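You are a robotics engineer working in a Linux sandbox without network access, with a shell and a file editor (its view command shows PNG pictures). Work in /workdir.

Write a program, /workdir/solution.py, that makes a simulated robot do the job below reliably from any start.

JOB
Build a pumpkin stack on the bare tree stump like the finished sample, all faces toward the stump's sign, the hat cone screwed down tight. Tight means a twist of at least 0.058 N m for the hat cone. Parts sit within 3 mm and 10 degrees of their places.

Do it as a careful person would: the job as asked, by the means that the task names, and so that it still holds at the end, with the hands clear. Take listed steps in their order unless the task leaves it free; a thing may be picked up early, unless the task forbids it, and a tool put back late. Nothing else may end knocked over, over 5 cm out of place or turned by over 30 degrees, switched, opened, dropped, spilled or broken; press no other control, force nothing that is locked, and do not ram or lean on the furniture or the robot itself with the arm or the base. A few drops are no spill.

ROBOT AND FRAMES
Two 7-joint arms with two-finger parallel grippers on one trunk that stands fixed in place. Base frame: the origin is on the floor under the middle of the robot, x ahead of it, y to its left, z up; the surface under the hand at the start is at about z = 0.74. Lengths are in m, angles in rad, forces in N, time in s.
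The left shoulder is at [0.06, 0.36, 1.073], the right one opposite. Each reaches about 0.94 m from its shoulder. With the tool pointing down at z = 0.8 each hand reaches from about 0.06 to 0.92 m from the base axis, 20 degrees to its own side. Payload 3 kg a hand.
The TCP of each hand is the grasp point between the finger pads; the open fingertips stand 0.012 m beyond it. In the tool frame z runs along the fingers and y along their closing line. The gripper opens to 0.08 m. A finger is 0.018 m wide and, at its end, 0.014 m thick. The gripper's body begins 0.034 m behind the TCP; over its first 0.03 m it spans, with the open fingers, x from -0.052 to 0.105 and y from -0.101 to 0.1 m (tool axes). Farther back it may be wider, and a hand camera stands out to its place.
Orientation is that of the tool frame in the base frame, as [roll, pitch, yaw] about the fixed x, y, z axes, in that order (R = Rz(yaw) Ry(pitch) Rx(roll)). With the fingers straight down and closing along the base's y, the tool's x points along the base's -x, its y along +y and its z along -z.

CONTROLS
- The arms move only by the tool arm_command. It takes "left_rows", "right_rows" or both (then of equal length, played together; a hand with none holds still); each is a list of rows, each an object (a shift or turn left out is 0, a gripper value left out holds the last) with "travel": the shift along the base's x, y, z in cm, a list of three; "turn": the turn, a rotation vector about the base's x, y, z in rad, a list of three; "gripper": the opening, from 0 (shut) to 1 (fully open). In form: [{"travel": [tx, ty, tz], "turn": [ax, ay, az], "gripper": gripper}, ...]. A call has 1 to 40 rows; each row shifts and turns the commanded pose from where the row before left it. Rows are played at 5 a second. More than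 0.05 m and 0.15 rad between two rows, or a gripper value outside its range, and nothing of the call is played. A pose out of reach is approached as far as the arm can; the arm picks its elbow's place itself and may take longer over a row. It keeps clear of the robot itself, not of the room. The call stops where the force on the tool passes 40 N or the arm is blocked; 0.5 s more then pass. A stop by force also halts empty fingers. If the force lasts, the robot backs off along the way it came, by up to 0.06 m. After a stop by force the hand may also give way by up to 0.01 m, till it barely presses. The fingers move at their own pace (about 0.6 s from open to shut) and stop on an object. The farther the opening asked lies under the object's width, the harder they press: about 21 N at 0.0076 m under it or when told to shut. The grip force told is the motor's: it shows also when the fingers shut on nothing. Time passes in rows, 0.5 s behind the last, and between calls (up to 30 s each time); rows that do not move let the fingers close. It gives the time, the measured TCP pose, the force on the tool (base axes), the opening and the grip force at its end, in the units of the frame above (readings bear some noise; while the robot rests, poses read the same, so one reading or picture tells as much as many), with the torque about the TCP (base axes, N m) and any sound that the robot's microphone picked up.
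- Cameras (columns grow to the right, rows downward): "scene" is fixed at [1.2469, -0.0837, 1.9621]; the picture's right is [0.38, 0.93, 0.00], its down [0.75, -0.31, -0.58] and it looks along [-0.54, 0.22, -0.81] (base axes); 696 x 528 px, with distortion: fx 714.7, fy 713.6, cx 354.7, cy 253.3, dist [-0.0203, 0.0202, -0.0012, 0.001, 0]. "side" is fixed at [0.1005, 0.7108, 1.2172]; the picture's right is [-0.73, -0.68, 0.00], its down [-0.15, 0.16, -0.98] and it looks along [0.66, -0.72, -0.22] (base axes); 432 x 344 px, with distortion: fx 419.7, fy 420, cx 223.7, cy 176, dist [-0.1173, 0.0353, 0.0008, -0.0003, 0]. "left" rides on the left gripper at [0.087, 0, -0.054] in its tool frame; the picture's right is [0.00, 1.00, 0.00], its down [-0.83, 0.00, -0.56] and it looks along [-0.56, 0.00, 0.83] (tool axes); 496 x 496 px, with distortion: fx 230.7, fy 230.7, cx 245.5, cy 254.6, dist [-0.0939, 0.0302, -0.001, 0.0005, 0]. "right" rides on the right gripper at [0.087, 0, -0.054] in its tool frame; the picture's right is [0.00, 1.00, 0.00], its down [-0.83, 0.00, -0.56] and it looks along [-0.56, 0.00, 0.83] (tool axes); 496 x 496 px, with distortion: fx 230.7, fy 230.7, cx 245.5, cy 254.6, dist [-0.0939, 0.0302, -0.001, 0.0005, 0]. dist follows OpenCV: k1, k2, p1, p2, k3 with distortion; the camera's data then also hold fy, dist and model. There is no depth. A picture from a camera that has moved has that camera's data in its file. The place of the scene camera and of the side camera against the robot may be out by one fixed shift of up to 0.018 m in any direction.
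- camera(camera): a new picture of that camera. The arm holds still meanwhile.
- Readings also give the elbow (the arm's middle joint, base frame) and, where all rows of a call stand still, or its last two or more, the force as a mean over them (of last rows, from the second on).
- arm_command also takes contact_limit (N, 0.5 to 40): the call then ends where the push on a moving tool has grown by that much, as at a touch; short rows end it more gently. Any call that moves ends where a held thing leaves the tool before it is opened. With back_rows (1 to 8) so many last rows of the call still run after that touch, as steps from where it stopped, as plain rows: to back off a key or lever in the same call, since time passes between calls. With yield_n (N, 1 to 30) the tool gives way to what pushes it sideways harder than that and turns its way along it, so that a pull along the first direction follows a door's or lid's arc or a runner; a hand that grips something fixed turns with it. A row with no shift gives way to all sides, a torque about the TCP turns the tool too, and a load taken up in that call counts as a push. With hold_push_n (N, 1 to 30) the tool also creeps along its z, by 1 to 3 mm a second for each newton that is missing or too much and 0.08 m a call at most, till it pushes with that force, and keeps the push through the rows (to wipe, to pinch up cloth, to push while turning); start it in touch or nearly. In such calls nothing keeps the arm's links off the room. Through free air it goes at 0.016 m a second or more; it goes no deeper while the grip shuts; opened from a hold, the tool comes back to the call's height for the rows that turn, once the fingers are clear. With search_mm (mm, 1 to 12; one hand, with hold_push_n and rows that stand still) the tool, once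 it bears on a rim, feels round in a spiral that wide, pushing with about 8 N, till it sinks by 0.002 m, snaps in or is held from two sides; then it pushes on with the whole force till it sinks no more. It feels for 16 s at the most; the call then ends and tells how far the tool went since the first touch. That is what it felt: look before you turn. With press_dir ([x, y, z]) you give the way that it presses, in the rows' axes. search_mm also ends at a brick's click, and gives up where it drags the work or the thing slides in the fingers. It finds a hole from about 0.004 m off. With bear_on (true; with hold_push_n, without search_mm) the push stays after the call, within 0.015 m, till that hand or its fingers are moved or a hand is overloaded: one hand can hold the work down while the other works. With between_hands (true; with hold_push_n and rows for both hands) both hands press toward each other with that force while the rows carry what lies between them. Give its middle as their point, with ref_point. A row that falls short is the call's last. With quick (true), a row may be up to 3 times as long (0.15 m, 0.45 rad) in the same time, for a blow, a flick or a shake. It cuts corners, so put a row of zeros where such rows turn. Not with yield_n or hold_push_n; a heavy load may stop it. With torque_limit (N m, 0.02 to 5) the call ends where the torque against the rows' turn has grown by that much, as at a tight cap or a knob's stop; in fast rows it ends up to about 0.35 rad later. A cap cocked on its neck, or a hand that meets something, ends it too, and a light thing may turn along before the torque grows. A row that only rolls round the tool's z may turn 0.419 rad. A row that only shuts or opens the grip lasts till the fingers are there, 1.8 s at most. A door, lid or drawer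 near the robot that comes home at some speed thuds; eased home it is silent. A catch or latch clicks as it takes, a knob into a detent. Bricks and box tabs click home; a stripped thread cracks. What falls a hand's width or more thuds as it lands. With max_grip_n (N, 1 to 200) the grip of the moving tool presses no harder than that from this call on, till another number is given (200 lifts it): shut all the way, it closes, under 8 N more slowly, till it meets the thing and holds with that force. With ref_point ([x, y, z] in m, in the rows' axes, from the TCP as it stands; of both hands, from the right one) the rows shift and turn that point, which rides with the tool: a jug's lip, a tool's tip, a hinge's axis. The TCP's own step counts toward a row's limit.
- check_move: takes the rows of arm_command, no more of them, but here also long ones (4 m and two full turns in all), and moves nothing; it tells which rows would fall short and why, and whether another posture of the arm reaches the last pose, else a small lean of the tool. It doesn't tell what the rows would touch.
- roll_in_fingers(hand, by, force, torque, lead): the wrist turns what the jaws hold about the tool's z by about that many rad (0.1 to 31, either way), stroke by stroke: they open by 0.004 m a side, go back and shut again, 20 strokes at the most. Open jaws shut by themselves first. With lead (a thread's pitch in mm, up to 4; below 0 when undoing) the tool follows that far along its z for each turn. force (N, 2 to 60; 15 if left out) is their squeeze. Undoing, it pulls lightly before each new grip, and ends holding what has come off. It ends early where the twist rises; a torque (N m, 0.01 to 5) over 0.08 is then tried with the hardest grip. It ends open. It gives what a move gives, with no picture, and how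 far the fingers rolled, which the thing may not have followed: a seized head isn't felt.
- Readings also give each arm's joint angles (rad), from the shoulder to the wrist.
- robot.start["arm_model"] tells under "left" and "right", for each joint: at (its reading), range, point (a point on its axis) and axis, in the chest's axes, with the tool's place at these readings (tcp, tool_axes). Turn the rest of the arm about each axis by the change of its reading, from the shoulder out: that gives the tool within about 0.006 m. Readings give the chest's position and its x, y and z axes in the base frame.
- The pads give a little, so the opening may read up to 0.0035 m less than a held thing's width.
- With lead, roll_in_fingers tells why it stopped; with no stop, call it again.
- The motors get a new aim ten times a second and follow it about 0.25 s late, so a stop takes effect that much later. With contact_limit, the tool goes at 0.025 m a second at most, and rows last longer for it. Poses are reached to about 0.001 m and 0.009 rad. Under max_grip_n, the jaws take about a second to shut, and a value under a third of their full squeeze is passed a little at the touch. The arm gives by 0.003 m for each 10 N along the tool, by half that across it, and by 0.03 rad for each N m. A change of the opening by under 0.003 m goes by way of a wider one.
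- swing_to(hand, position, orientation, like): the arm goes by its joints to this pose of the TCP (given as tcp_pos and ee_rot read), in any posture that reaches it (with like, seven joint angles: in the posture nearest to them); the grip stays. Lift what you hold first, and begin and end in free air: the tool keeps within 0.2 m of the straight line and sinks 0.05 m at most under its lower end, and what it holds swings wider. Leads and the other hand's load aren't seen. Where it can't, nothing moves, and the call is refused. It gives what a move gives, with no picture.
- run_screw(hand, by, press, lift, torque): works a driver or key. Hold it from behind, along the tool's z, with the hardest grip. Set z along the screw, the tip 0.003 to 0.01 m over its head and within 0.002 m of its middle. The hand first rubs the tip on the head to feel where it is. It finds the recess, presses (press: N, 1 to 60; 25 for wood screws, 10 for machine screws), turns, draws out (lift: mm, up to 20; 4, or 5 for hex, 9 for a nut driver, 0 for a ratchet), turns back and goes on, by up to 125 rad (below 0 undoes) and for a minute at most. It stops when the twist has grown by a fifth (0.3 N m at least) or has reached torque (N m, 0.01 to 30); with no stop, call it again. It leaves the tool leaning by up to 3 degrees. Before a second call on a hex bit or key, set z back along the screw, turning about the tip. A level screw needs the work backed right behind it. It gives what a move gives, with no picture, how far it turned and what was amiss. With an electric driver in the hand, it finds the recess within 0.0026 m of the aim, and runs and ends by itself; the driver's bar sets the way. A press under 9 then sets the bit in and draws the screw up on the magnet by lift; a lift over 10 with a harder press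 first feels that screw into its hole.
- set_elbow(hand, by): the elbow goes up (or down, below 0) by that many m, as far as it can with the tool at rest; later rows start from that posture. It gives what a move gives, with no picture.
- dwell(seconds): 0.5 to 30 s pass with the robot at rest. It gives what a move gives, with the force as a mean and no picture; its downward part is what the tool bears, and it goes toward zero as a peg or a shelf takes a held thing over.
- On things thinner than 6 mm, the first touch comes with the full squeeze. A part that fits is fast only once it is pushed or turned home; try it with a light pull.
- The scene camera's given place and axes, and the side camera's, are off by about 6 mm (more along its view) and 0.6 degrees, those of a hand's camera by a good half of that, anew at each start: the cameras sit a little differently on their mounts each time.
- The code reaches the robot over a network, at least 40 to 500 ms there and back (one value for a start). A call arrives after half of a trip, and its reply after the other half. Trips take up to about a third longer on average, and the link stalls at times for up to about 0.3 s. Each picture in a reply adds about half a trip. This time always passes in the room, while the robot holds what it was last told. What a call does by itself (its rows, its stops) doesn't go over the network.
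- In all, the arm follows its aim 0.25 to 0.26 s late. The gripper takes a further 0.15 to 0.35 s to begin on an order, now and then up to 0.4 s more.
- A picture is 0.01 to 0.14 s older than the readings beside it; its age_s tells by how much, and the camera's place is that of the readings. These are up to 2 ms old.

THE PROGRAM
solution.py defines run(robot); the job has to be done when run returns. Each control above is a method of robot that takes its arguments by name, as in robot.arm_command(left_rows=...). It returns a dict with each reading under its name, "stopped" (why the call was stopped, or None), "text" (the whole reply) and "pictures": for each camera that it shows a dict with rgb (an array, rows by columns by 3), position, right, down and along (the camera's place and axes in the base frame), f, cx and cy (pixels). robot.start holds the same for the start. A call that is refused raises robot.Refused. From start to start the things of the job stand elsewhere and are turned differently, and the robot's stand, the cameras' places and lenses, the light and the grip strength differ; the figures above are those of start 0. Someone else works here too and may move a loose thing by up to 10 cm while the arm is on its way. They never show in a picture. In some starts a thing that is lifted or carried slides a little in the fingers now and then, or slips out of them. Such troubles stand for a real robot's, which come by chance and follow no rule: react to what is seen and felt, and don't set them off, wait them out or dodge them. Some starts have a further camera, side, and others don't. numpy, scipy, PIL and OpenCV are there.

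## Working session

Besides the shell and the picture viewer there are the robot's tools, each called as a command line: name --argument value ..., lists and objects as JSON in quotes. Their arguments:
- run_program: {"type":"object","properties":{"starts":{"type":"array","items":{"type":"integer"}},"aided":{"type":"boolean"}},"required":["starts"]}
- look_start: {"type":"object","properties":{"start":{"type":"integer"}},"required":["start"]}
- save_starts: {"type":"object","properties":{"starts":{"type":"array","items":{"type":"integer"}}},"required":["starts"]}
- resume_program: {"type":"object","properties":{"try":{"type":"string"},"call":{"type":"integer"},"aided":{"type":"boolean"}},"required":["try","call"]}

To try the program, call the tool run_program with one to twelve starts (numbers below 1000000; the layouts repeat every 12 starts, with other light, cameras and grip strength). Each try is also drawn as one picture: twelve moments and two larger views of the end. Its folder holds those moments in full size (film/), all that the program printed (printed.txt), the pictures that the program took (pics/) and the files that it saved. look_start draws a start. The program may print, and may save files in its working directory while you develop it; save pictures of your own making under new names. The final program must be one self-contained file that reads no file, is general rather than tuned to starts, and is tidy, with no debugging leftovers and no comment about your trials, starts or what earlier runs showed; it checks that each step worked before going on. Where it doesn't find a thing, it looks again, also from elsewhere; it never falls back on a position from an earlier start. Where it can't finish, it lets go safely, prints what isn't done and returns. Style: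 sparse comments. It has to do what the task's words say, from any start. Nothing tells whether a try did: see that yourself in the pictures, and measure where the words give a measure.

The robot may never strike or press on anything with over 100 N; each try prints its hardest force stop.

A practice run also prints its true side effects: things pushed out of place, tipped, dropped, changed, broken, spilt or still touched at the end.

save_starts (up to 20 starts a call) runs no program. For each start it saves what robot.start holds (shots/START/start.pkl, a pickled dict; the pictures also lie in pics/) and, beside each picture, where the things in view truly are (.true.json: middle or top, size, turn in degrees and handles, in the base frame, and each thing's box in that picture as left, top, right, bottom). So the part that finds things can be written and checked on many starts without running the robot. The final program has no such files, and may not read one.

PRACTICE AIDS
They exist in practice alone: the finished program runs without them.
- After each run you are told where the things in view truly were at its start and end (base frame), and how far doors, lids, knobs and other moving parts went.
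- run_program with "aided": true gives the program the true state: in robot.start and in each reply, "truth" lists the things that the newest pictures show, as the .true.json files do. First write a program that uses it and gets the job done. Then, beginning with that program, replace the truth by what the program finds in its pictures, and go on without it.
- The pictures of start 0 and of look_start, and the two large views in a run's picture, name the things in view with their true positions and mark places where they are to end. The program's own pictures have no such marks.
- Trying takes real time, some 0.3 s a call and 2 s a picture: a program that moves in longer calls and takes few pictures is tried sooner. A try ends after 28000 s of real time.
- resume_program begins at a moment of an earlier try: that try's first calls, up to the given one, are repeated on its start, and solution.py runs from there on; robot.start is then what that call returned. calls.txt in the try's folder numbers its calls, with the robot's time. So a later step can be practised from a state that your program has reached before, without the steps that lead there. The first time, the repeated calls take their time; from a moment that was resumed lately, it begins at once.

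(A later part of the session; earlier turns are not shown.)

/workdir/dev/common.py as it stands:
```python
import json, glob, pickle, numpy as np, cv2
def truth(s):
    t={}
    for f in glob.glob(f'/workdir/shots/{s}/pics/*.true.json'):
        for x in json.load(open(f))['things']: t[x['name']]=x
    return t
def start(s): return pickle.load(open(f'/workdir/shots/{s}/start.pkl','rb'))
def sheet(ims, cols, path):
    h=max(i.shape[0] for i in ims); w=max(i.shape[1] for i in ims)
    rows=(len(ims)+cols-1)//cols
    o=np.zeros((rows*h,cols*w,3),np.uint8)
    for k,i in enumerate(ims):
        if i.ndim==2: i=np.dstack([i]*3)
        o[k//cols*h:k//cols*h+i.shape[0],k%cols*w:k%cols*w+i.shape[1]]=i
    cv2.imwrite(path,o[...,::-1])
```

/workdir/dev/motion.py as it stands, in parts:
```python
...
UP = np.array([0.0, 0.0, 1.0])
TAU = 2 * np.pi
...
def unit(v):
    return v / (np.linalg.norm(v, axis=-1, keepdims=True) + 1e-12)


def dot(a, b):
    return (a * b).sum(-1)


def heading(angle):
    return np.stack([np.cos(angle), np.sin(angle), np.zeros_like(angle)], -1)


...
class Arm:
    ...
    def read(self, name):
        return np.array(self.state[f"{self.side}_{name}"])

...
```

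View /workdir/dev/a.png

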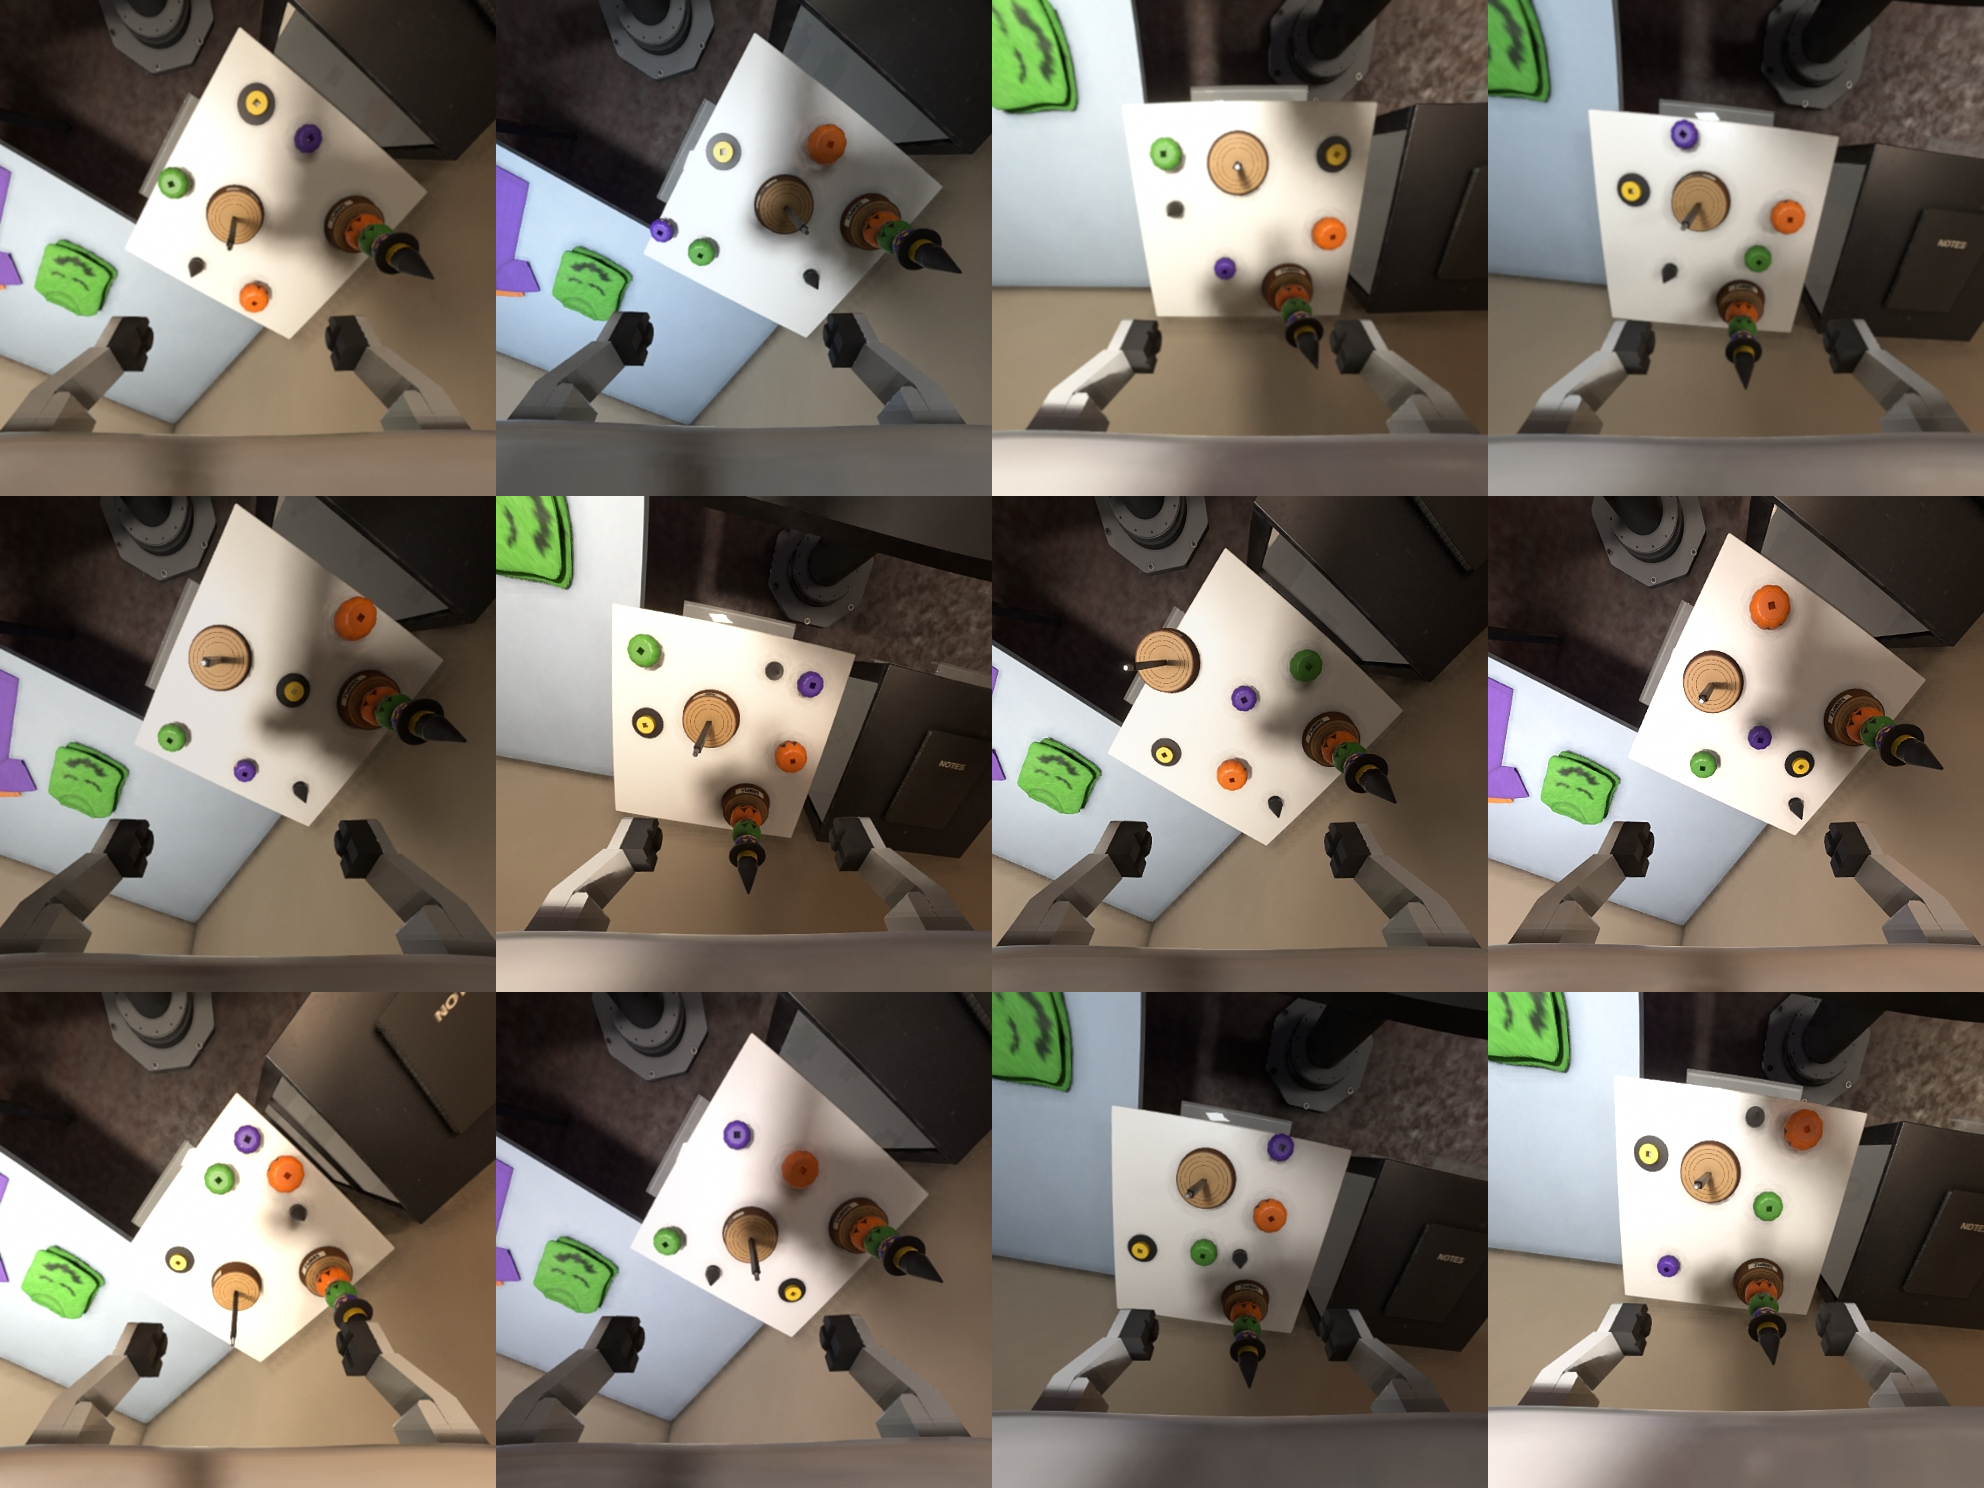

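```bash
cd /workdir/dev; cat > data.py <<'E'
from common import *
NAMES={'bare tree stump':'stump','large pumpkin head':'orange','middle pumpkin head':'green','small pumpkin head':'purple','hat brim':'brim','hat cone':'cone','finished sample stack':'sample'}
def load(run):
    L=pickle.load(open(f'/workdir/runs/{run}/log.pkl','rb')); out=[]; T={}
    for t,r,*S in L:
        for x in r.get('truth',[]):
            if x['name'] in NAMES: T.setdefault(NAMES[x['name']],x)
    for t,r,*S in L:
        seen={NAMES[x['name']]:x for x in r.get('truth',[]) if x['name'] in NAMES}
        T={**T,**seen}
        out.append((t,r['pictures'],{n:(np.r_[x['centre'][:2],x['foot_top_z'][0]],np.radians(x['yaw']-90)) for n,x in T.items()},S[0] if S else None,set(seen)))
    return out
E
cat > col.py <<'E'
from data import *
import matplotlib; matplotlib.use('Agg'); import matplotlib.pyplot as plt
E
python -c "import matplotlib" ; cat > col.py <<'E'
from data import *
def proj(p,P):
    q=(P-p['position'])@np.c_[p['right'],p['down'],p['along']]
    K=np.array([[p['f'],0,p['cx']],[0,p['fy'],p['cy']],[0,0,1]])
    uv=cv2.projectPoints(q.reshape(-1,1,3),np.zeros(3),np.zeros(3),K,p['dist'])[0][:,0]
    uv[q[:,2]<0.02]=-9
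    return uv
def balance(rgb):
    f=rgb[::3,::3].reshape(-1,3).astype(np.float32); hi=f.max(1); lo=f.min(1)
    ok=(hi<250)&(lo>0.7*hi)
    f=f[ok]; w=np.median(f[f.sum(1)>=np.percentile(f.sum(1),70)],0)
    return w.mean()/w
D={}
for s in range(12):
    for t,pics,T,S,seen in load(f'006_start{s}'):
        for cam,p in pics.items():
            g=balance(p['rgb']); im=cv2.GaussianBlur(p['rgb'].astype(np.float32),(0,0),0.7)
            if t=='start' and s<4: print(s,cam,np.round(g,2))
            for cl,n,r,z in (('orange','orange',.018,.036),('green','green',.016,.031),('purple','purple',.013,.026),('yellow','brim',.010,.014),('tan','stump',.039,.03),('bark','stump',.049,.005),('dark','cone',.005,.02),('disc','brim',.023,.003),('table','cone',.03,0)):
                if n not in seen: continue
                c=T[n][0]; d=p['position']-c; a=np.arctan2(d[1],d[0])+np.linspace(-1,1,7)
                if cl=='bark' and d[2]>1.2*np.hypot(*d[:2]): continue
                uv=proj(p,c+np.c_[r*np.cos(a),r*np.sin(a),z+0*a]).round().astype(int)
                H,W=im.shape[:2]; H=305 if cam in('left','right') else H
                if (uv<0).any() or (uv[:,0]>=W).any() or (uv[:,1]>=H).any(): continue
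                v=np.median(im[uv[:,1],uv[:,0]],0)
                D.setdefault(cl,[]).append(np.r_[v,v*g])
for cl,v in D.items():
    v=np.array(v,np.float32)
    for k in (0,3):
        h=cv2.cvtColor(v[None,:,k:k+3].copy(),cv2.COLOR_RGB2HSV)[0]
        print(cl,len(v),*[np.round(np.percentile(h[:,i],[1,5,50,95,99]),2 if i==1 else 0).tolist() for i in range(3)])
E
python col.py
```

```text
0 scene [0.98 0.99 1.02]
0 right [1.03 1.   0.98]
0 left [0.95 1.   1.06]
0 side [0.91 0.97 1.15]
1 scene [1.01 1.01 0.98]
1 right [0.98 0.98 1.04]
1 left [0.94 0.99 1.09]
1 side [0.91 1.   1.1 ]
2 scene [0.93 0.99 1.09]
2 right [1.   0.99 1.01]
2 left [0.89 1.   1.14]
2 side [1.   0.98 1.02]
3 scene [0.95 1.   1.05]
3 right [1.05 0.99 0.96]
3 left [0.93 0.98 1.11]
3 side [0.93 0.99 1.09]
orange 173 [18.0, 19.0, 22.0, 25.0, 26.0] [0.61, 0.74, 0.84, 0.92, 0.95] [60.0, 75.0, 159.0, 250.0, 254.0]
orange 173 [18.0, 19.0, 22.0, 25.0, 28.0] [0.55, 0.7, 0.83, 0.92, 0.94] [56.0, 74.0, 155.0, 243.0, 253.0]
green 191 [85.0, 88.0, 97.0, 107.0, 110.0] [0.38, 0.45, 0.58, 0.68, 0.77] [36.0, 51.0, 127.0, 197.0, 217.0]
green 191 [88.0, 89.0, 99.0, 107.0, 111.0] [0.39, 0.45, 0.57, 0.68, 0.77] [35.0, 51.0, 126.0, 197.0, 216.0]
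purple 178 [254.0, 257.0, 267.0, 280.0, 290.0] [0.27, 0.43, 0.56, 0.63, 0.65] [35.0, 42.0, 122.0, 202.0, 228.0]
purple 178 [251.0, 255.0, 264.0, 275.0, 279.0] [0.29, 0.41, 0.57, 0.65, 0.66] [35.0, 46.0, 129.0, 200.0, 238.0]
yellow 177 [23.0, 35.0, 45.0, 54.0, 59.0] [0.18, 0.36, 0.72, 0.88, 0.91] [36.0, 54.0, 194.0, 255.0, 255.0]
yellow 177 [20.0, 37.0, 46.0, 58.0, 72.0] [0.08, 0.3, 0.72, 0.88, 0.9] [35.0, 53.0, 197.0, 250.0, 262.0]
tan 180 [20.0, 23.0, 30.0, 33.0, 35.0] [0.28, 0.43, 0.51, 0.64, 0.73] [39.0, 50.0, 147.0, 212.0, 219.0]
tan 180 [20.0, 23.0, 30.0, 34.0, 36.0] [0.16, 0.38, 0.49, 0.63, 0.72] [38.0, 50.0, 145.0, 209.0, 219.0]
dark 164 [7.0, 12.0, 26.0, 241.0, 346.0] [0.03, 0.05, 0.2, 0.38, 0.43] [18.0, 21.0, 42.0, 71.0, 129.0]
dark 164 [5.0, 10.0, 26.0, 334.0, 356.0] [0.02, 0.04, 0.17, 0.31, 0.35] [18.0, 21.0, 40.0, 71.0, 120.0]
disc 182 [8.0, 15.0, 27.0, 223.0, 350.0] [0.01, 0.03, 0.18, 0.49, 0.61] [9.0, 18.0, 60.0, 237.0, 254.0]
disc 182 [5.0, 9.0, 29.0, 315.0, 346.0] [0.02, 0.02, 0.13, 0.49, 0.62] [8.0, 18.0, 58.0, 232.0, 266.0]
table 173 [18.0, 21.0, 34.0, 168.0, 262.0] [0.0, 0.0, 0.11, 0.34, 0.63] [77.0, 88.0, 209.0, 255.0, 255.0]
table 173 [10.0, 21.0, 35.0, 301.0, 351.0] [0.0, 0.01, 0.09, 0.28, 0.61] [73.0, 85.0, 205.0, 261.0, 272.0]
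bark 44 [15.0, 17.0, 25.0, 57.0, 186.0] [0.01, 0.03, 0.31, 0.67, 0.75] [26.0, 36.0, 115.0, 253.0, 255.0]
bark 44 [16.0, 17.0, 25.0, 216.0, 220.0] [0.01, 0.02, 0.22, 0.64, 0.74] [25.0, 37.0, 105.0, 264.0, 279.0]Traceback (most recent call last):
  File "<string>", line 1, in <module>
    import matplotlib
ModuleNotFoundError: No module named 'matplotlib'
```

```bash
cd /workdir/dev; cat > proto.py <<'E'
from motion import *
from scipy.optimize import least_squares
from data import *
def lathe(profile,count=60):
    a=np.linspace(0,TAU,count,endpoint=False)
    return np.concatenate([heading(a)*r+UP*z for r,z in profile])
def square(w,*zs): return np.array([[x*w/2,y*w/2,z] for z in zs for x in(-1,1) for y in(-1,1)])
DARK=(-.35,-.35,-.3)
D=dict(sb=.05,st=.046,sh=.03,pw=.007,ph=.145,ur=.0025,uh=.158,oR=.0272,ot=.55,gR=.0235,gt=.55,pR=.0197,pt=.55,oh=.04,gh=.034,pH=.029,hole=.008,bR=.028,bt=.003,br=.0145,bh=.014,bhole=.008,cR=.0145,cR2=.0145,ch=.012,ct=.0015,cH=.05)
def ball(R,h,t):
    a=np.linspace(-1,1,15)*np.arccos(t)
    return lathe(zip(R*np.cos(a),h/2+h/2*np.sin(a)/np.sin(a[-1])))
def shapes(n,D):
    if n=='stump': return [(lathe([(D['sb'],0),(D['st'],D['sh'])]),DARK),(lathe([(D['st'],D['sh'])]),(1,0,-1)),(square(D['pw'],D['sh'],D['ph']),DARK),(lathe([(D['ur'],D['ph']),(D['ur'],D['uh'])]),None)]
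    if n=='orange': return [(ball(D['oR'],D['oh'],D['ot']),(1,-.7,-.3)),(square(D['hole'],D['oh']),(-.6,-.3,-.1))]
    if n=='green': return [(ball(D['gR'],D['gh'],D['gt']),(-.6,1.2,-.6)),(square(D['hole'],D['gh']),DARK)]
    if n=='purple': return [(ball(D['pR'],D['pH'],D['pt']),(.2,-1,.8)),(square(D['hole'],D['pH']),DARK)]
    if n=='brim': return [(lathe([(D['bR'],0),(D['bR'],D['bt'])]),DARK),(lathe([(D['br'],D['bt']),(D['br'],D['bh'])]),(.6,.4,-1)),(square(D['bhole'],D['bh']),(-.5,-.5,.5))]
    if n=='cone': return [(lathe([(D['cR'],0),(D['cR2'],D['ch']),(D['ct'],D['cH'])]),DARK)]
class V:
    def __init__(s,p):
        s.p=p; s.rgb=cv2.GaussianBlur(p['rgb'].astype(np.float32),(0,0),0.5); s.at0=np.array(p['position']); s.ax0=Rot.from_matrix(np.c_[p['right'],p['down'],p['along']]).as_matrix(); s.set(np.zeros(6))
    def set(s,o): s.at=s.at0+s.ax0@o[:3]; s.ax=s.ax0@Rot.from_rotvec(o[3:]).as_matrix()
    def proj(s,P):
        q=(P-s.at)@s.ax; z=np.maximum(q[...,2],0.005); x,y=q[...,0]/z,q[...,1]/z; k1,k2,p1,p2,k3=s.p['dist']; r=x*x+y*y; d=1+r*(k1+r*(k2+r*k3))
        return np.stack([(x*d+2*p1*x*y+p2*(r+2*x*x))*s.p['f']+s.p['cx'],(y*d+p1*(r+2*y*y)+2*p2*x*y)*s.p['fy']+s.p['cy']],-1)
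def hull(uv): return cv2.convexHull(uv.astype(np.float32),returnPoints=False)[:,0]
def inside(poly,uv,m):
    e=np.roll(poly,-1,0)-poly; n=unit(np.c_[e[:,1],-e[:,0]])
    return (uv@n.T-dot(poly,n)).max(1)<m
def world(pts,x): return pts@Rot.from_euler('z',x[3]).as_matrix().T+x[:3]
def meas(v,n,x,D,rng):
    sh=shapes(n,D); U=[np.clip(v.proj(world(p,x)),-3000,3000) for p,f in sh]; H=[hull(u) for u in U]; out=[]
    for k,((p,f),u,h) in enumerate(zip(sh,U,H)):
        if len(h)<3: continue
        poly=u[h]; e=np.roll(poly,-1,0)-poly; l=np.linalg.norm(e,axis=1); c=np.r_[0,np.cumsum(l)]
        s=np.arange(0.7,c[-1],max(1.5,c[-1]/80)); i=np.searchsorted(c,s)-1; t=(s-c[i])/l[i]
        a,b=h[i],np.roll(h,-1)[i]; P=world(p[a]*(1-t[:,None])+p[b]*t[:,None],x); uv=v.proj(P); nr=unit(np.c_[e[i,1],-e[i,0]])
        ok=(uv>6).all(1)&(uv[:,0]<490)&(uv[:,1]<415)&((uv[:,1]<305)|(abs(uv[:,0]-246)<72))
        if len(p)<10: ok&=np.minimum(t,1-t)*l[i]>1.5
        for j in range(k+1,len(sh)):
            if len(H[j])>2: ok&=~inside(U[j][H[j]],uv,2.5)
        if not ok.any(): continue
        T=np.arange(-rng-1.5,rng+1.6,0.5); g=(uv[:,None]+nr[:,None]*T[:,None]).astype(np.float32)
        prof=cv2.remap(v.rgb,g[...,0],g[...,1],cv2.INTER_CUBIC,borderMode=cv2.BORDER_REPLICATE)
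        d=prof[:,:-4]-prof[:,4:]; d=d@np.array(f) if f else np.linalg.norm(d,axis=2)/1.7; T=T[2:-2]
        j=np.argmax(d[:,1:-1]*np.exp(-.5*(T[1:-1]/rng)**2),1)+1; r=np.arange(len(j)); y0,y1,y2=d[r,j-1],d[r,j],d[r,j+1]
        off=T[j]+0.25*np.clip((y0-y2)/np.minimum(y0-2*y1+y2,-1e-6),-3,3)
        ok&=y1>6
        out.append((k,a[ok],b[ok],t[ok],(uv+nr*off[:,None])[ok],nr[ok]))
    return out
def resid(v,sh,x,M): return [dot(v.proj(world(sh[k][0][a]*(1-t[:,None])+sh[k][0][b]*t[:,None],x))-uv,nr) for k,a,b,t,uv,nr in M]
def solve(run,D,free,draw=False):
    L=load(run); L=[l for l in L if l[0]!='start']; Vs=[V(list(l[1].values())[0]) for l in L]
    N=['stump','orange','green','purple','brim','cone']; T=L[-1][2]
    X={n:np.r_[T[n][0],T[n][1]] for n in N}; off=np.zeros(6); z=0.88; D=dict(D)
    use=[(i,n) for i,l in enumerate(L) for n in N if n in l[4] and np.allclose(l[2][n][0],T[n][0],atol=.0011)]
    for it,rng in enumerate((8,5,3,2,2)):
        fr=free if it>1 else []
        M=[(i,n,meas(Vs[i],n,X[n],D,rng)) for i,n in use if it>0 or np.linalg.norm(Vs[i].at-X[n][:3])>0.2]
        def un(p):
            for v in Vs: v.set(p[:6])
            return {n:np.r_[p[7+3*k:9+3*k],p[6],p[9+3*k]] for k,n in enumerate(N)},{**D,**dict(zip(fr,p[25:]))}
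        def f(p):
            X,d=un(p); sh={n:shapes(n,d) for n in N}
            return np.concatenate([r for i,n,m in M for r in resid(Vs[i],sh[n],X[n],m)])
        p=np.r_[off,z,np.concatenate([X[n][[0,1,3]] for n in N]),[D[k] for k in fr]]
        r=f(p); J=np.stack([(f(p+1e-5*e)-r)/1e-5 for e in np.eye(len(p))],1); dp=0*p
        for q in range(8):
            w=1/(1+((r+J@dp)/(0.25*rng))**2); dp=-np.linalg.solve(J.T@(J*w[:,None])+np.eye(len(p))*10,J.T@(w*r))
        p=p+dp; X,D=un(p); off=p[:6]; z=p[6]
    r=f(p)
    print(run,np.round(off*1e3,1),round(z,4),'mad',np.round(np.median(abs(r)),2),*[np.round(np.r_[(X[n][:2]-T[n][0][:2])*1e3,np.degrees(X[n][3]-T[n][1])],1) for n in N])
    if draw:
        ims=[]
        for i,n,m in sorted(M,key=lambda a:np.linalg.norm(Vs[a[0]].at-X[a[1]][:3])):
            if sum(len(q[1]) for q in m)<70 or sum(a==n for a,b in ims)>=2: continue
            v=Vs[i]; U=[v.proj(world(p,X[n])) for p,f in shapes(n,D)]; al=np.concatenate(U); lo=al.min(0)-8; S=500/(np.ptp(al,axis=0).max()+16)
            im=cv2.warpAffine(v.p['rgb'],np.c_[np.eye(2)*S,-lo*S],(500,500),flags=cv2.INTER_CUBIC); im=(255*(im/255)**.6).astype(np.uint8)
            for u in U: cv2.polylines(im,[((u[hull(u)]-lo)*S).round().astype(np.int32)],True,(0,255,255))
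            for q in m:
                for u in q[4]: cv2.circle(im,tuple(((u-lo)*S).round().astype(int)),1,(255,0,0),-1)
            ims.append((n,im))
        sheet([b for a,b in ims],4,'a.png')
    return D
if __name__=='__main__':
    free=[k for k in D]
    R=[solve(f'006_start{s}',D,free,s==11) for s in (0,2,3,4,6,7,9,10,11)]
    print({k:(round(np.median([r[k] for r in R]),5),round(np.std([r[k] for r in R]),5)) for k in D}.__repr__().replace('np.float64',''))
E
time python proto.py
```

```text
006_start0 [ 3.3  2.3  0.6 -3.8  0.4  6.7] 0.8819 mad 0.3 [-0.5 -0.   1.6] [-0.4 -0.5  1.1] [-1.1 -1.  -2.8] [-0.9  0.1 -1.2] [-1.6  0.6  4.6] [-0.2  0.4 44.7]
006_start2 [-3.3  0.3 -1.7  0.5 -4.7 -0.9] 0.8809 mad 0.33 [-0.2 -0.3  1.7] [-0.1 -0.7 -0.7] [-0.4 -0.2  0.7] [-0.6 -0.3  0.2] [-0.9 -0.8  1.3] [-0.2 -0.8 53.1]
006_start3 [-3.4  0.1 -1.3 -4.6  9.  -1. ] 0.8816 mad 0.27 [ 0.3 -0.4 -1.3] [-0.2  0.3 -0.2] [ 0.3  0.4 -0.3] [-0.2  0.1  1. ] [ 0.6 -0.2 -1.1] [-0.6 -0.3  4.7]
006_start4 [ 1.   1.5  6.  -3.8 -0.9 -1.5] 0.8814 mad 0.25 [ 0.7 -0.6 -1.8] [ 0.8 -0.6 -0.8] [ 1.1 -1.3 -0.4] [ 0.7 -0.6  1.1] [ 0.6 -0.2  2.9] [ -0.2   0.  -24.1]
006_start6 [-0.7 -1.5  1.9 -4.1  3.2 -3.4] 0.8804 mad 0.26 [-0.3  0.2 -1.9] [-0.7  0.2  0.4] [-1.   0.2 -0.4] [-1.   0.4  0.4] [-0.9  0.8  1.3] [-0.9  0.5 -4. ]
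006_start7 [-3.5 -1.8  0.1 -6.5  6.7 -4.5] 0.8814 mad 0.21 [-0.4 -0.6  1.2] [-0.9 -0.9  0.2] [-0.6 -1.2 -0.6] [ 0.1 -0.9  0.7] [-0.6 -0.5  0.1] [-0.7 -0.2 24.2]
006_start9 [ 3.1  0.6  2.2 -0.4 14.3  5.2] 0.8818 mad 0.26 [ 0.5 -1.   1.3] [-0.2 -0.7  0.2] [ 0.2 -1.1  0.2] [-0.1 -0.6  0.6] [ 0.3 -0.9  2.8] [-0.  -0.8  3.1]
006_start10 [-1.   0.1 -6.2 -2.2  1.8 -2.3] 0.8807 mad 0.25 [0.3 0.3 1.8] [ 0.7  0.2 -0.3] [ 0.   0.4 -0.3] [ 0.3 -0.2 -1.6] [ 0.7 -0.2  0.8] [ 0.5 -0.   9.5]
006_start11 [ 0.5  3.  -3.8 -6.6 -2.6  2.2] 0.8809 mad 0.25 [ 0.1 -0.6  1.2] [-0.4 -0.7  0.1] [-0.7 -0.2 -0.3] [-0.2  0.  -0.2] [-0.2  0.1 -0.2] [-0.2 -0.2 -4.9]
{'sb': ((0.04966), (0.00013)), 'st': ((0.04259), (0.00012)), 'sh': ((0.02919), (0.00053)), 'pw': ((0.00753), (0.00013)), 'ph': ((0.1453), (0.00059)), 'ur': ((0.00291), (6e-05)), 'uh': ((0.15534), (0.00057)), 'oR': ((0.02806), (0.00016)), 'ot': ((0.7097), (0.01731)), 'gR': ((0.02353), (0.00033)), 'gt': ((0.74048), (0.01819)), 'pR': ((0.01959), (0.00026)), 'pt': ((0.74345), (0.02698)), 'oh': ((0.03917), (0.00031)), 'gh': ((0.03302), (0.00036)), 'pH': ((0.02833), (0.00052)), 'hole': ((0.00879), (0.00018)), 'bR': ((0.02781), (0.00024)), 'bt': ((0.00338), (0.00042)), 'br': ((0.01482), (0.0002)), 'bh': ((0.01347), (0.00208)), 'bhole': ((0.00855), (0.00021)), 'cR': ((0.01456), (0.0002)), 'cR2': ((0.01394), (0.00013)), 'ch': ((0.0123), (0.00063)), 'ct': ((0.00134), (0.00022)), 'cH': ((0.04891), (0.00066))}
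real	0m22.830s
user	0m27.785s
sys	0m0.171s
```

View /workdir/dev/a.png

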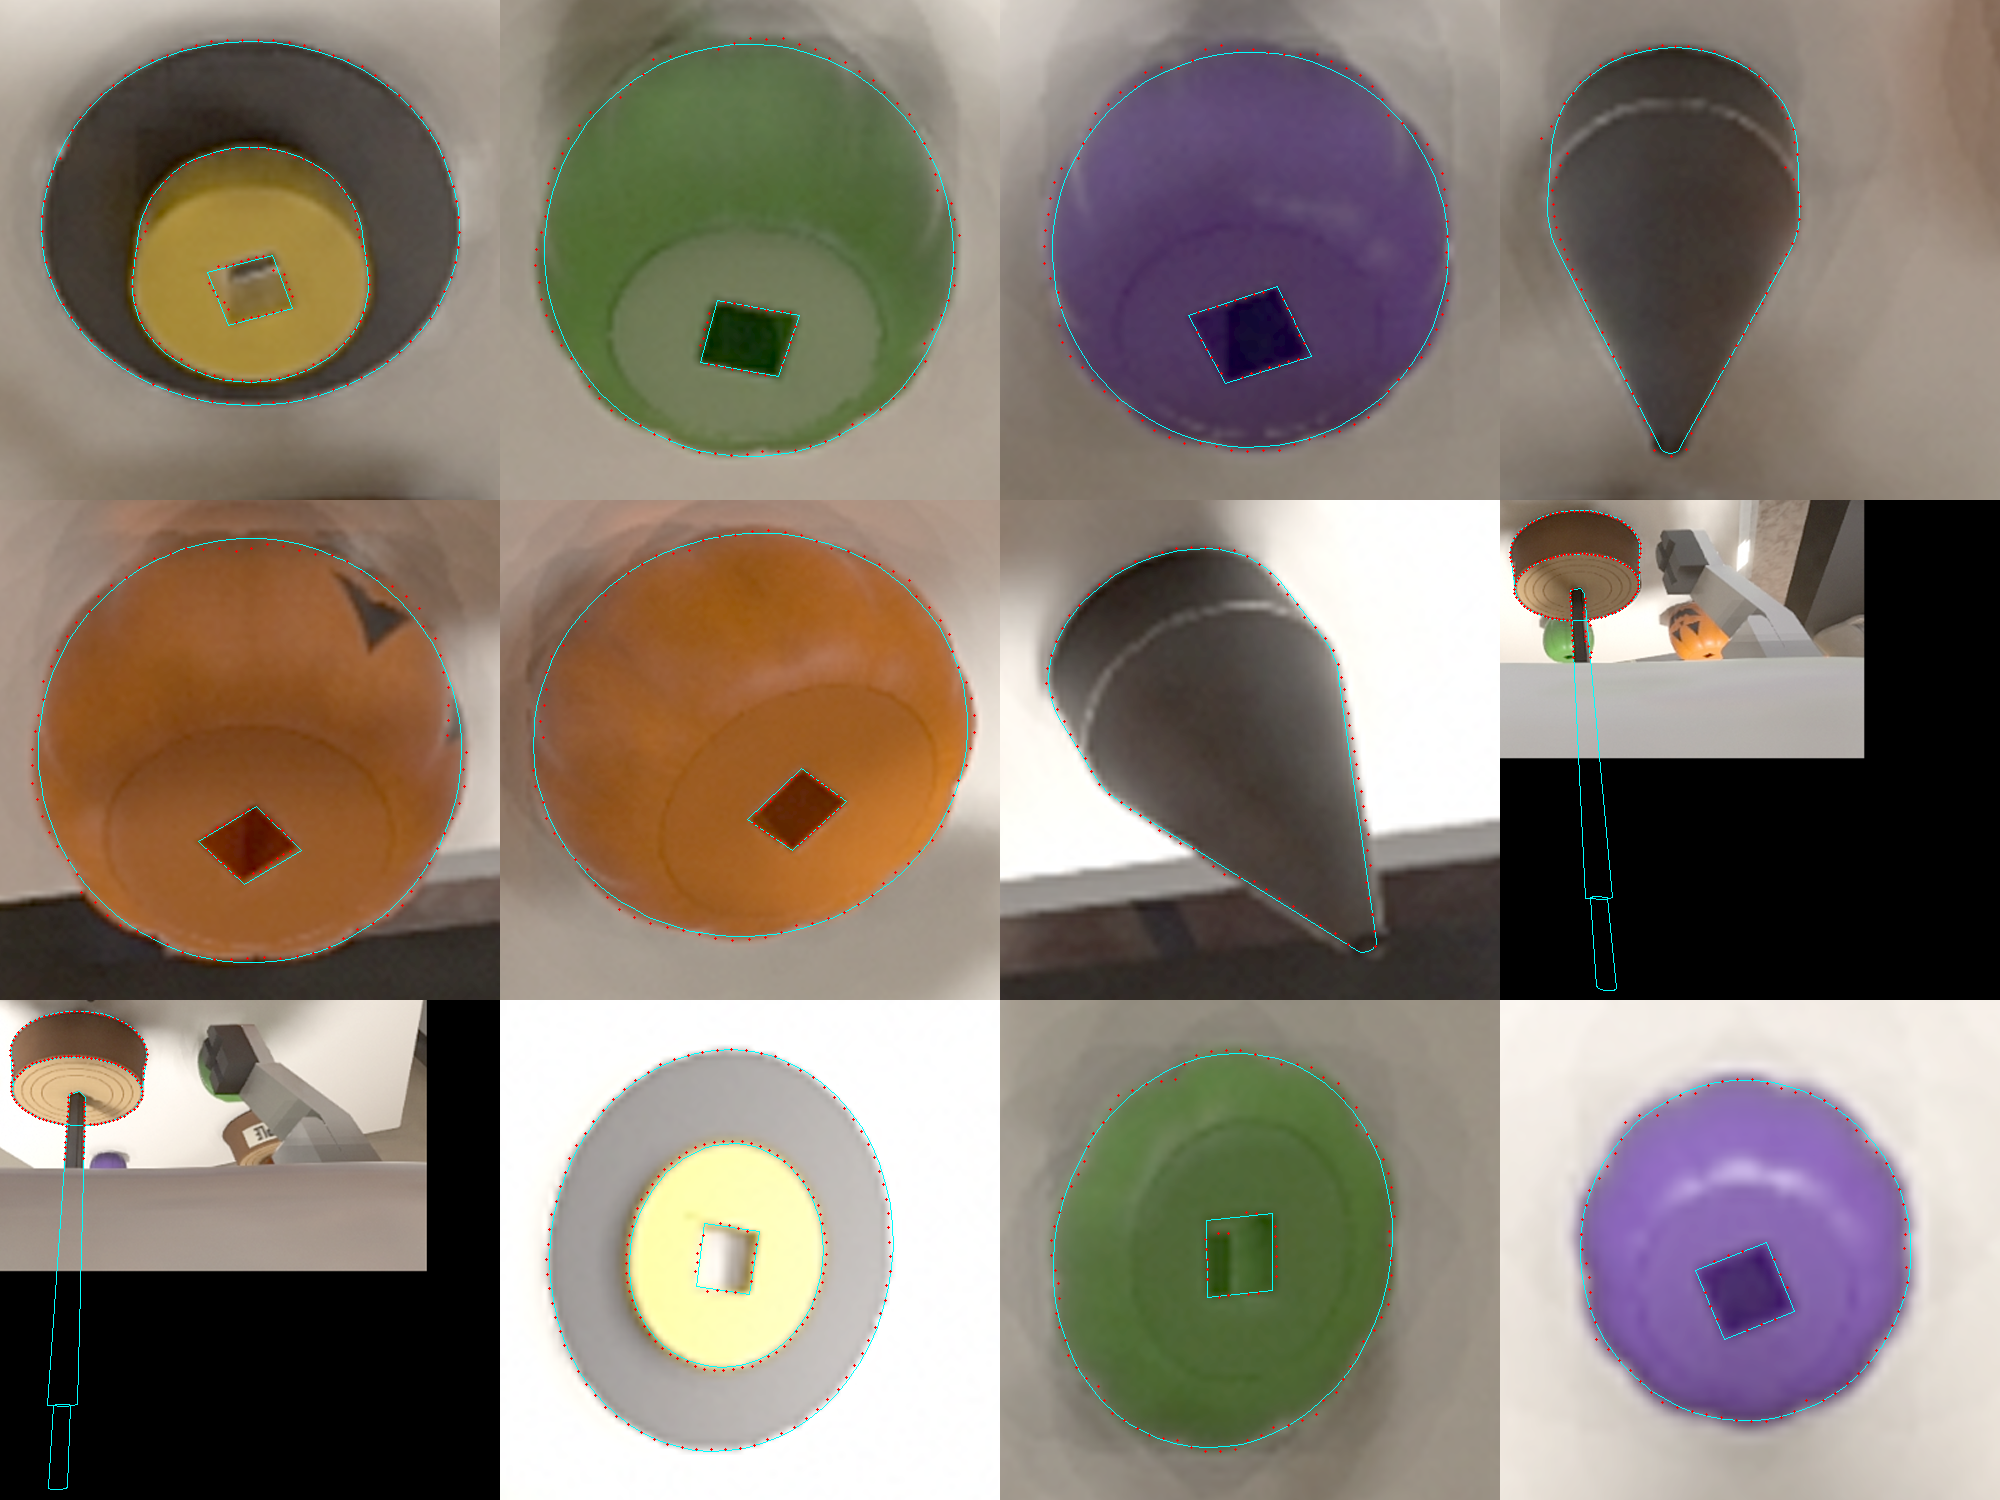

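```bash
cd /workdir/dev; cat > proto2.py <<'E'
import proto
from proto import *
def ball(R,h,t):
    u=np.sin(np.linspace(-1,1,15)*1.4)/np.sin(1.4); e=proto.CUR[0]
    return lathe(zip(R*(1-(1-t)*abs(u)**e),h/2+h/2*u))
sh0=proto.shapes; proto.CUR=[2.5]
def shapes(n,D): proto.CUR[0]=D['e']; return sh0(n,D)
proto.ball=ball; proto.shapes=shapes
D.update(sb=.0497,st=.0426,pw=.0078,ur=.003,uh=.157,oR=.0275,ot=.65,gt=.65,pt=.65,hole=.0087,bhole=.0087,br=.0148,cR2=.014,e=2.5,bt=.004)
free=[k for k in D if k not in('sh','oh','gh','pH','bh')]
src=open('proto.py').read(); 
exec(src[src.index('def solve'):src.index("if __name__")].replace('    return D','    return D,X,Vs,use'),proto.__dict__)
R=[proto.solve(f'006_start{s}',D,free) for s in (0,2,3,4,6,7,9,10,11)]
print({k:(round(np.median([r[0][k] for r in R]),5),round(np.std([r[0][k] for r in R]),5)) for k in D}.__repr__().replace('np.float64',''))
rows=[]
for n,Rr,h in (('orange',.0275,.04),('green',.0237,.034),('purple',.0198,.029),('stump',.05,.03),('brim',.0148,.014)):
    A,U=np.meshgrid(np.radians(np.arange(-180,180,0.25)),np.linspace(1,-1,201))
    r=Rr*(1-.35*abs(U)**2.8); dr=-Rr*.35*2.8*abs(U)**1.8*np.sign(U)/(h/2)
    if n=='stump': r=.0462-.0035*U; dr=-.0035/.015+0*U
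    if n=='brim': r=Rr+0*U; dr=0*U
    P=heading(A)*r[...,None]+UP*(h/2+h/2*U)[...,None]; N=unit(heading(A)-UP*dr[...,None])
    acc=0;W=1e-9
    for d,X,Vs,use in R:
        for i,m in use:
            if m!=n: continue
            v=Vs[i]; Q=world(P,X[n]); M=world(N,X[n])-X[n][:3]; uv=v.proj(Q).astype(np.float32)
            w=np.maximum(dot(M,unit(v.at-Q))-0.25,0)**2/np.linalg.norm(v.at-X[n][:3])**3*((uv>0).all(-1)&(uv[...,0]<495)&(uv[...,1]<415)&((uv[...,1]<305)|(abs(uv[...,0]-246)<72)))
            acc=acc+cv2.remap(v.rgb,uv[...,0],uv[...,1],cv2.INTER_LINEAR)*w[...,None]; W=W+w[...,None]
    im=np.clip(acc/W*1.6,0,255).astype(np.uint8); im[::20,::4]=(0,255,255); im[::4,::40]=(0,255,255); im[:,720]=(255,0,0); rows.append(im)
sheet(rows,1,'a.png')
E
time python proto2.py
```

```text
006_start0 [ 3.2  2.3  0.5 -4.   0.7  6.8] 0.8807 mad 0.32 [-0.5 -0.   4.1] [-0.2 -0.5  0.8] [-1.1 -0.9 -0.5] [-0.9  0.1 -1.1] [-0.8 -0.1  2.3] [-0.2  0.4 -6.4]
006_start2 [-3.2  0.5 -1.8  0.9 -4.9 -0.9] 0.8806 mad 0.33 [-0.2 -0.3  1.4] [-0.1 -0.7  0.3] [-0.4 -0.1  0.3] [-0.5 -0.4  1. ] [-0.9 -0.7  0.7] [-0.2 -0.7 18.5]
006_start3 [-3.4  0.3 -1.5 -4.4  8.9 -1.2] 0.8809 mad 0.28 [ 0.3 -0.4 -1.4] [-0.3  0.3 -0.7] [ 0.2  0.4 -1. ] [-0.2  0.1 -0.3] [ 0.6 -0.3  0.2] [-0.5 -0.3 18.7]
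006_start4 [ 1.   1.6  6.  -3.7 -0.9 -1.5] 0.881 mad 0.25 [ 0.7 -0.6 -1.5] [ 0.9 -0.6  0.2] [ 0.9 -0.9  0. ] [ 0.7 -0.7  1.1] [ 0.6 -0.2  1.4] [-0.1  0.1 -6.3]
006_start6 [-0.6 -1.4  1.9 -4.   3.  -3.3] 0.8803 mad 0.25 [-0.3  0.2 -2.6] [-0.7  0.1  0.9] [-0.9  0.3 -1.3] [-0.9  0.4 -0.1] [-0.9  0.8  1.1] [-0.9  0.4  7. ]
006_start7 [-3.5 -1.7 -0.  -6.5  6.9 -4.7] 0.881 mad 0.2 [-0.5 -0.6 -1.8] [-1.  -1.   1.1] [-0.6 -1.2 -0.8] [ 0.  -0.9  0.5] [-0.5 -0.5  0.4] [-0.7 -0.1  1. ]
006_start9 [ 3.1  0.7  2.2 -0.2 14.3  5. ] 0.881 mad 0.26 [ 0.5 -1.   1.3] [-0.2 -0.7  0.5] [ 0.2 -1.1  0.8] [-0.1 -0.6  0.5] [ 0.4 -0.8  2.4] [-0.  -0.8 -8.5]
006_start10 [-1.   0.2 -6.3 -2.2  1.8 -2.2] 0.8805 mad 0.25 [0.3 0.3 1.7] [ 0.7  0.2 -0.1] [-0.   0.4  0.5] [ 0.3 -0.2  0.1] [ 0.7 -0.2  1. ] [ 0.6 -0.  -1.8]
006_start11 [ 0.5  3.1 -3.8 -6.4 -2.5  2.1] 0.8805 mad 0.25 [ 0.1 -0.6  0.3] [-0.4 -0.7  0.7] [-0.8 -0.3 -0.4] [-0.2  0.   0.7] [-0.1  0.1 -0. ] [-0.3 -0.2 14.4]
{'sb': ((0.04964), (0.00015)), 'st': ((0.04254), (0.00015)), 'sh': ((0.03), (0.0)), 'pw': ((0.00754), (0.00014)), 'ph': ((0.14569), (0.00029)), 'ur': ((0.0029), (6e-05)), 'uh': ((0.15597), (0.00035)), 'oR': ((0.02781), (0.00017)), 'ot': ((0.69408), (0.01549)), 'gR': ((0.02332), (0.00029)), 'gt': ((0.71934), (0.02616)), 'pR': ((0.01933), (0.00025)), 'pt': ((0.72409), (0.03138)), 'oh': ((0.04), (0.0)), 'gh': ((0.034), (0.0)), 'pH': ((0.029), (0.0)), 'hole': ((0.00879), (0.00019)), 'bR': ((0.02775), (0.00013)), 'bt': ((0.00387), (0.00024)), 'br': ((0.01484), (8e-05)), 'bh': ((0.014), (0.0)), 'bhole': ((0.00859), (0.00025)), 'cR': ((0.01441), (0.00016)), 'cR2': ((0.014), (0.00012)), 'ch': ((0.01264), (0.00043)), 'ct': ((0.00135), (0.00024)), 'cH': ((0.04933), (0.00055)), 'e': ((2.66176), (0.1214))}
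real	0m49.071s
user	0m52.346s
sys	0m2.583s
```

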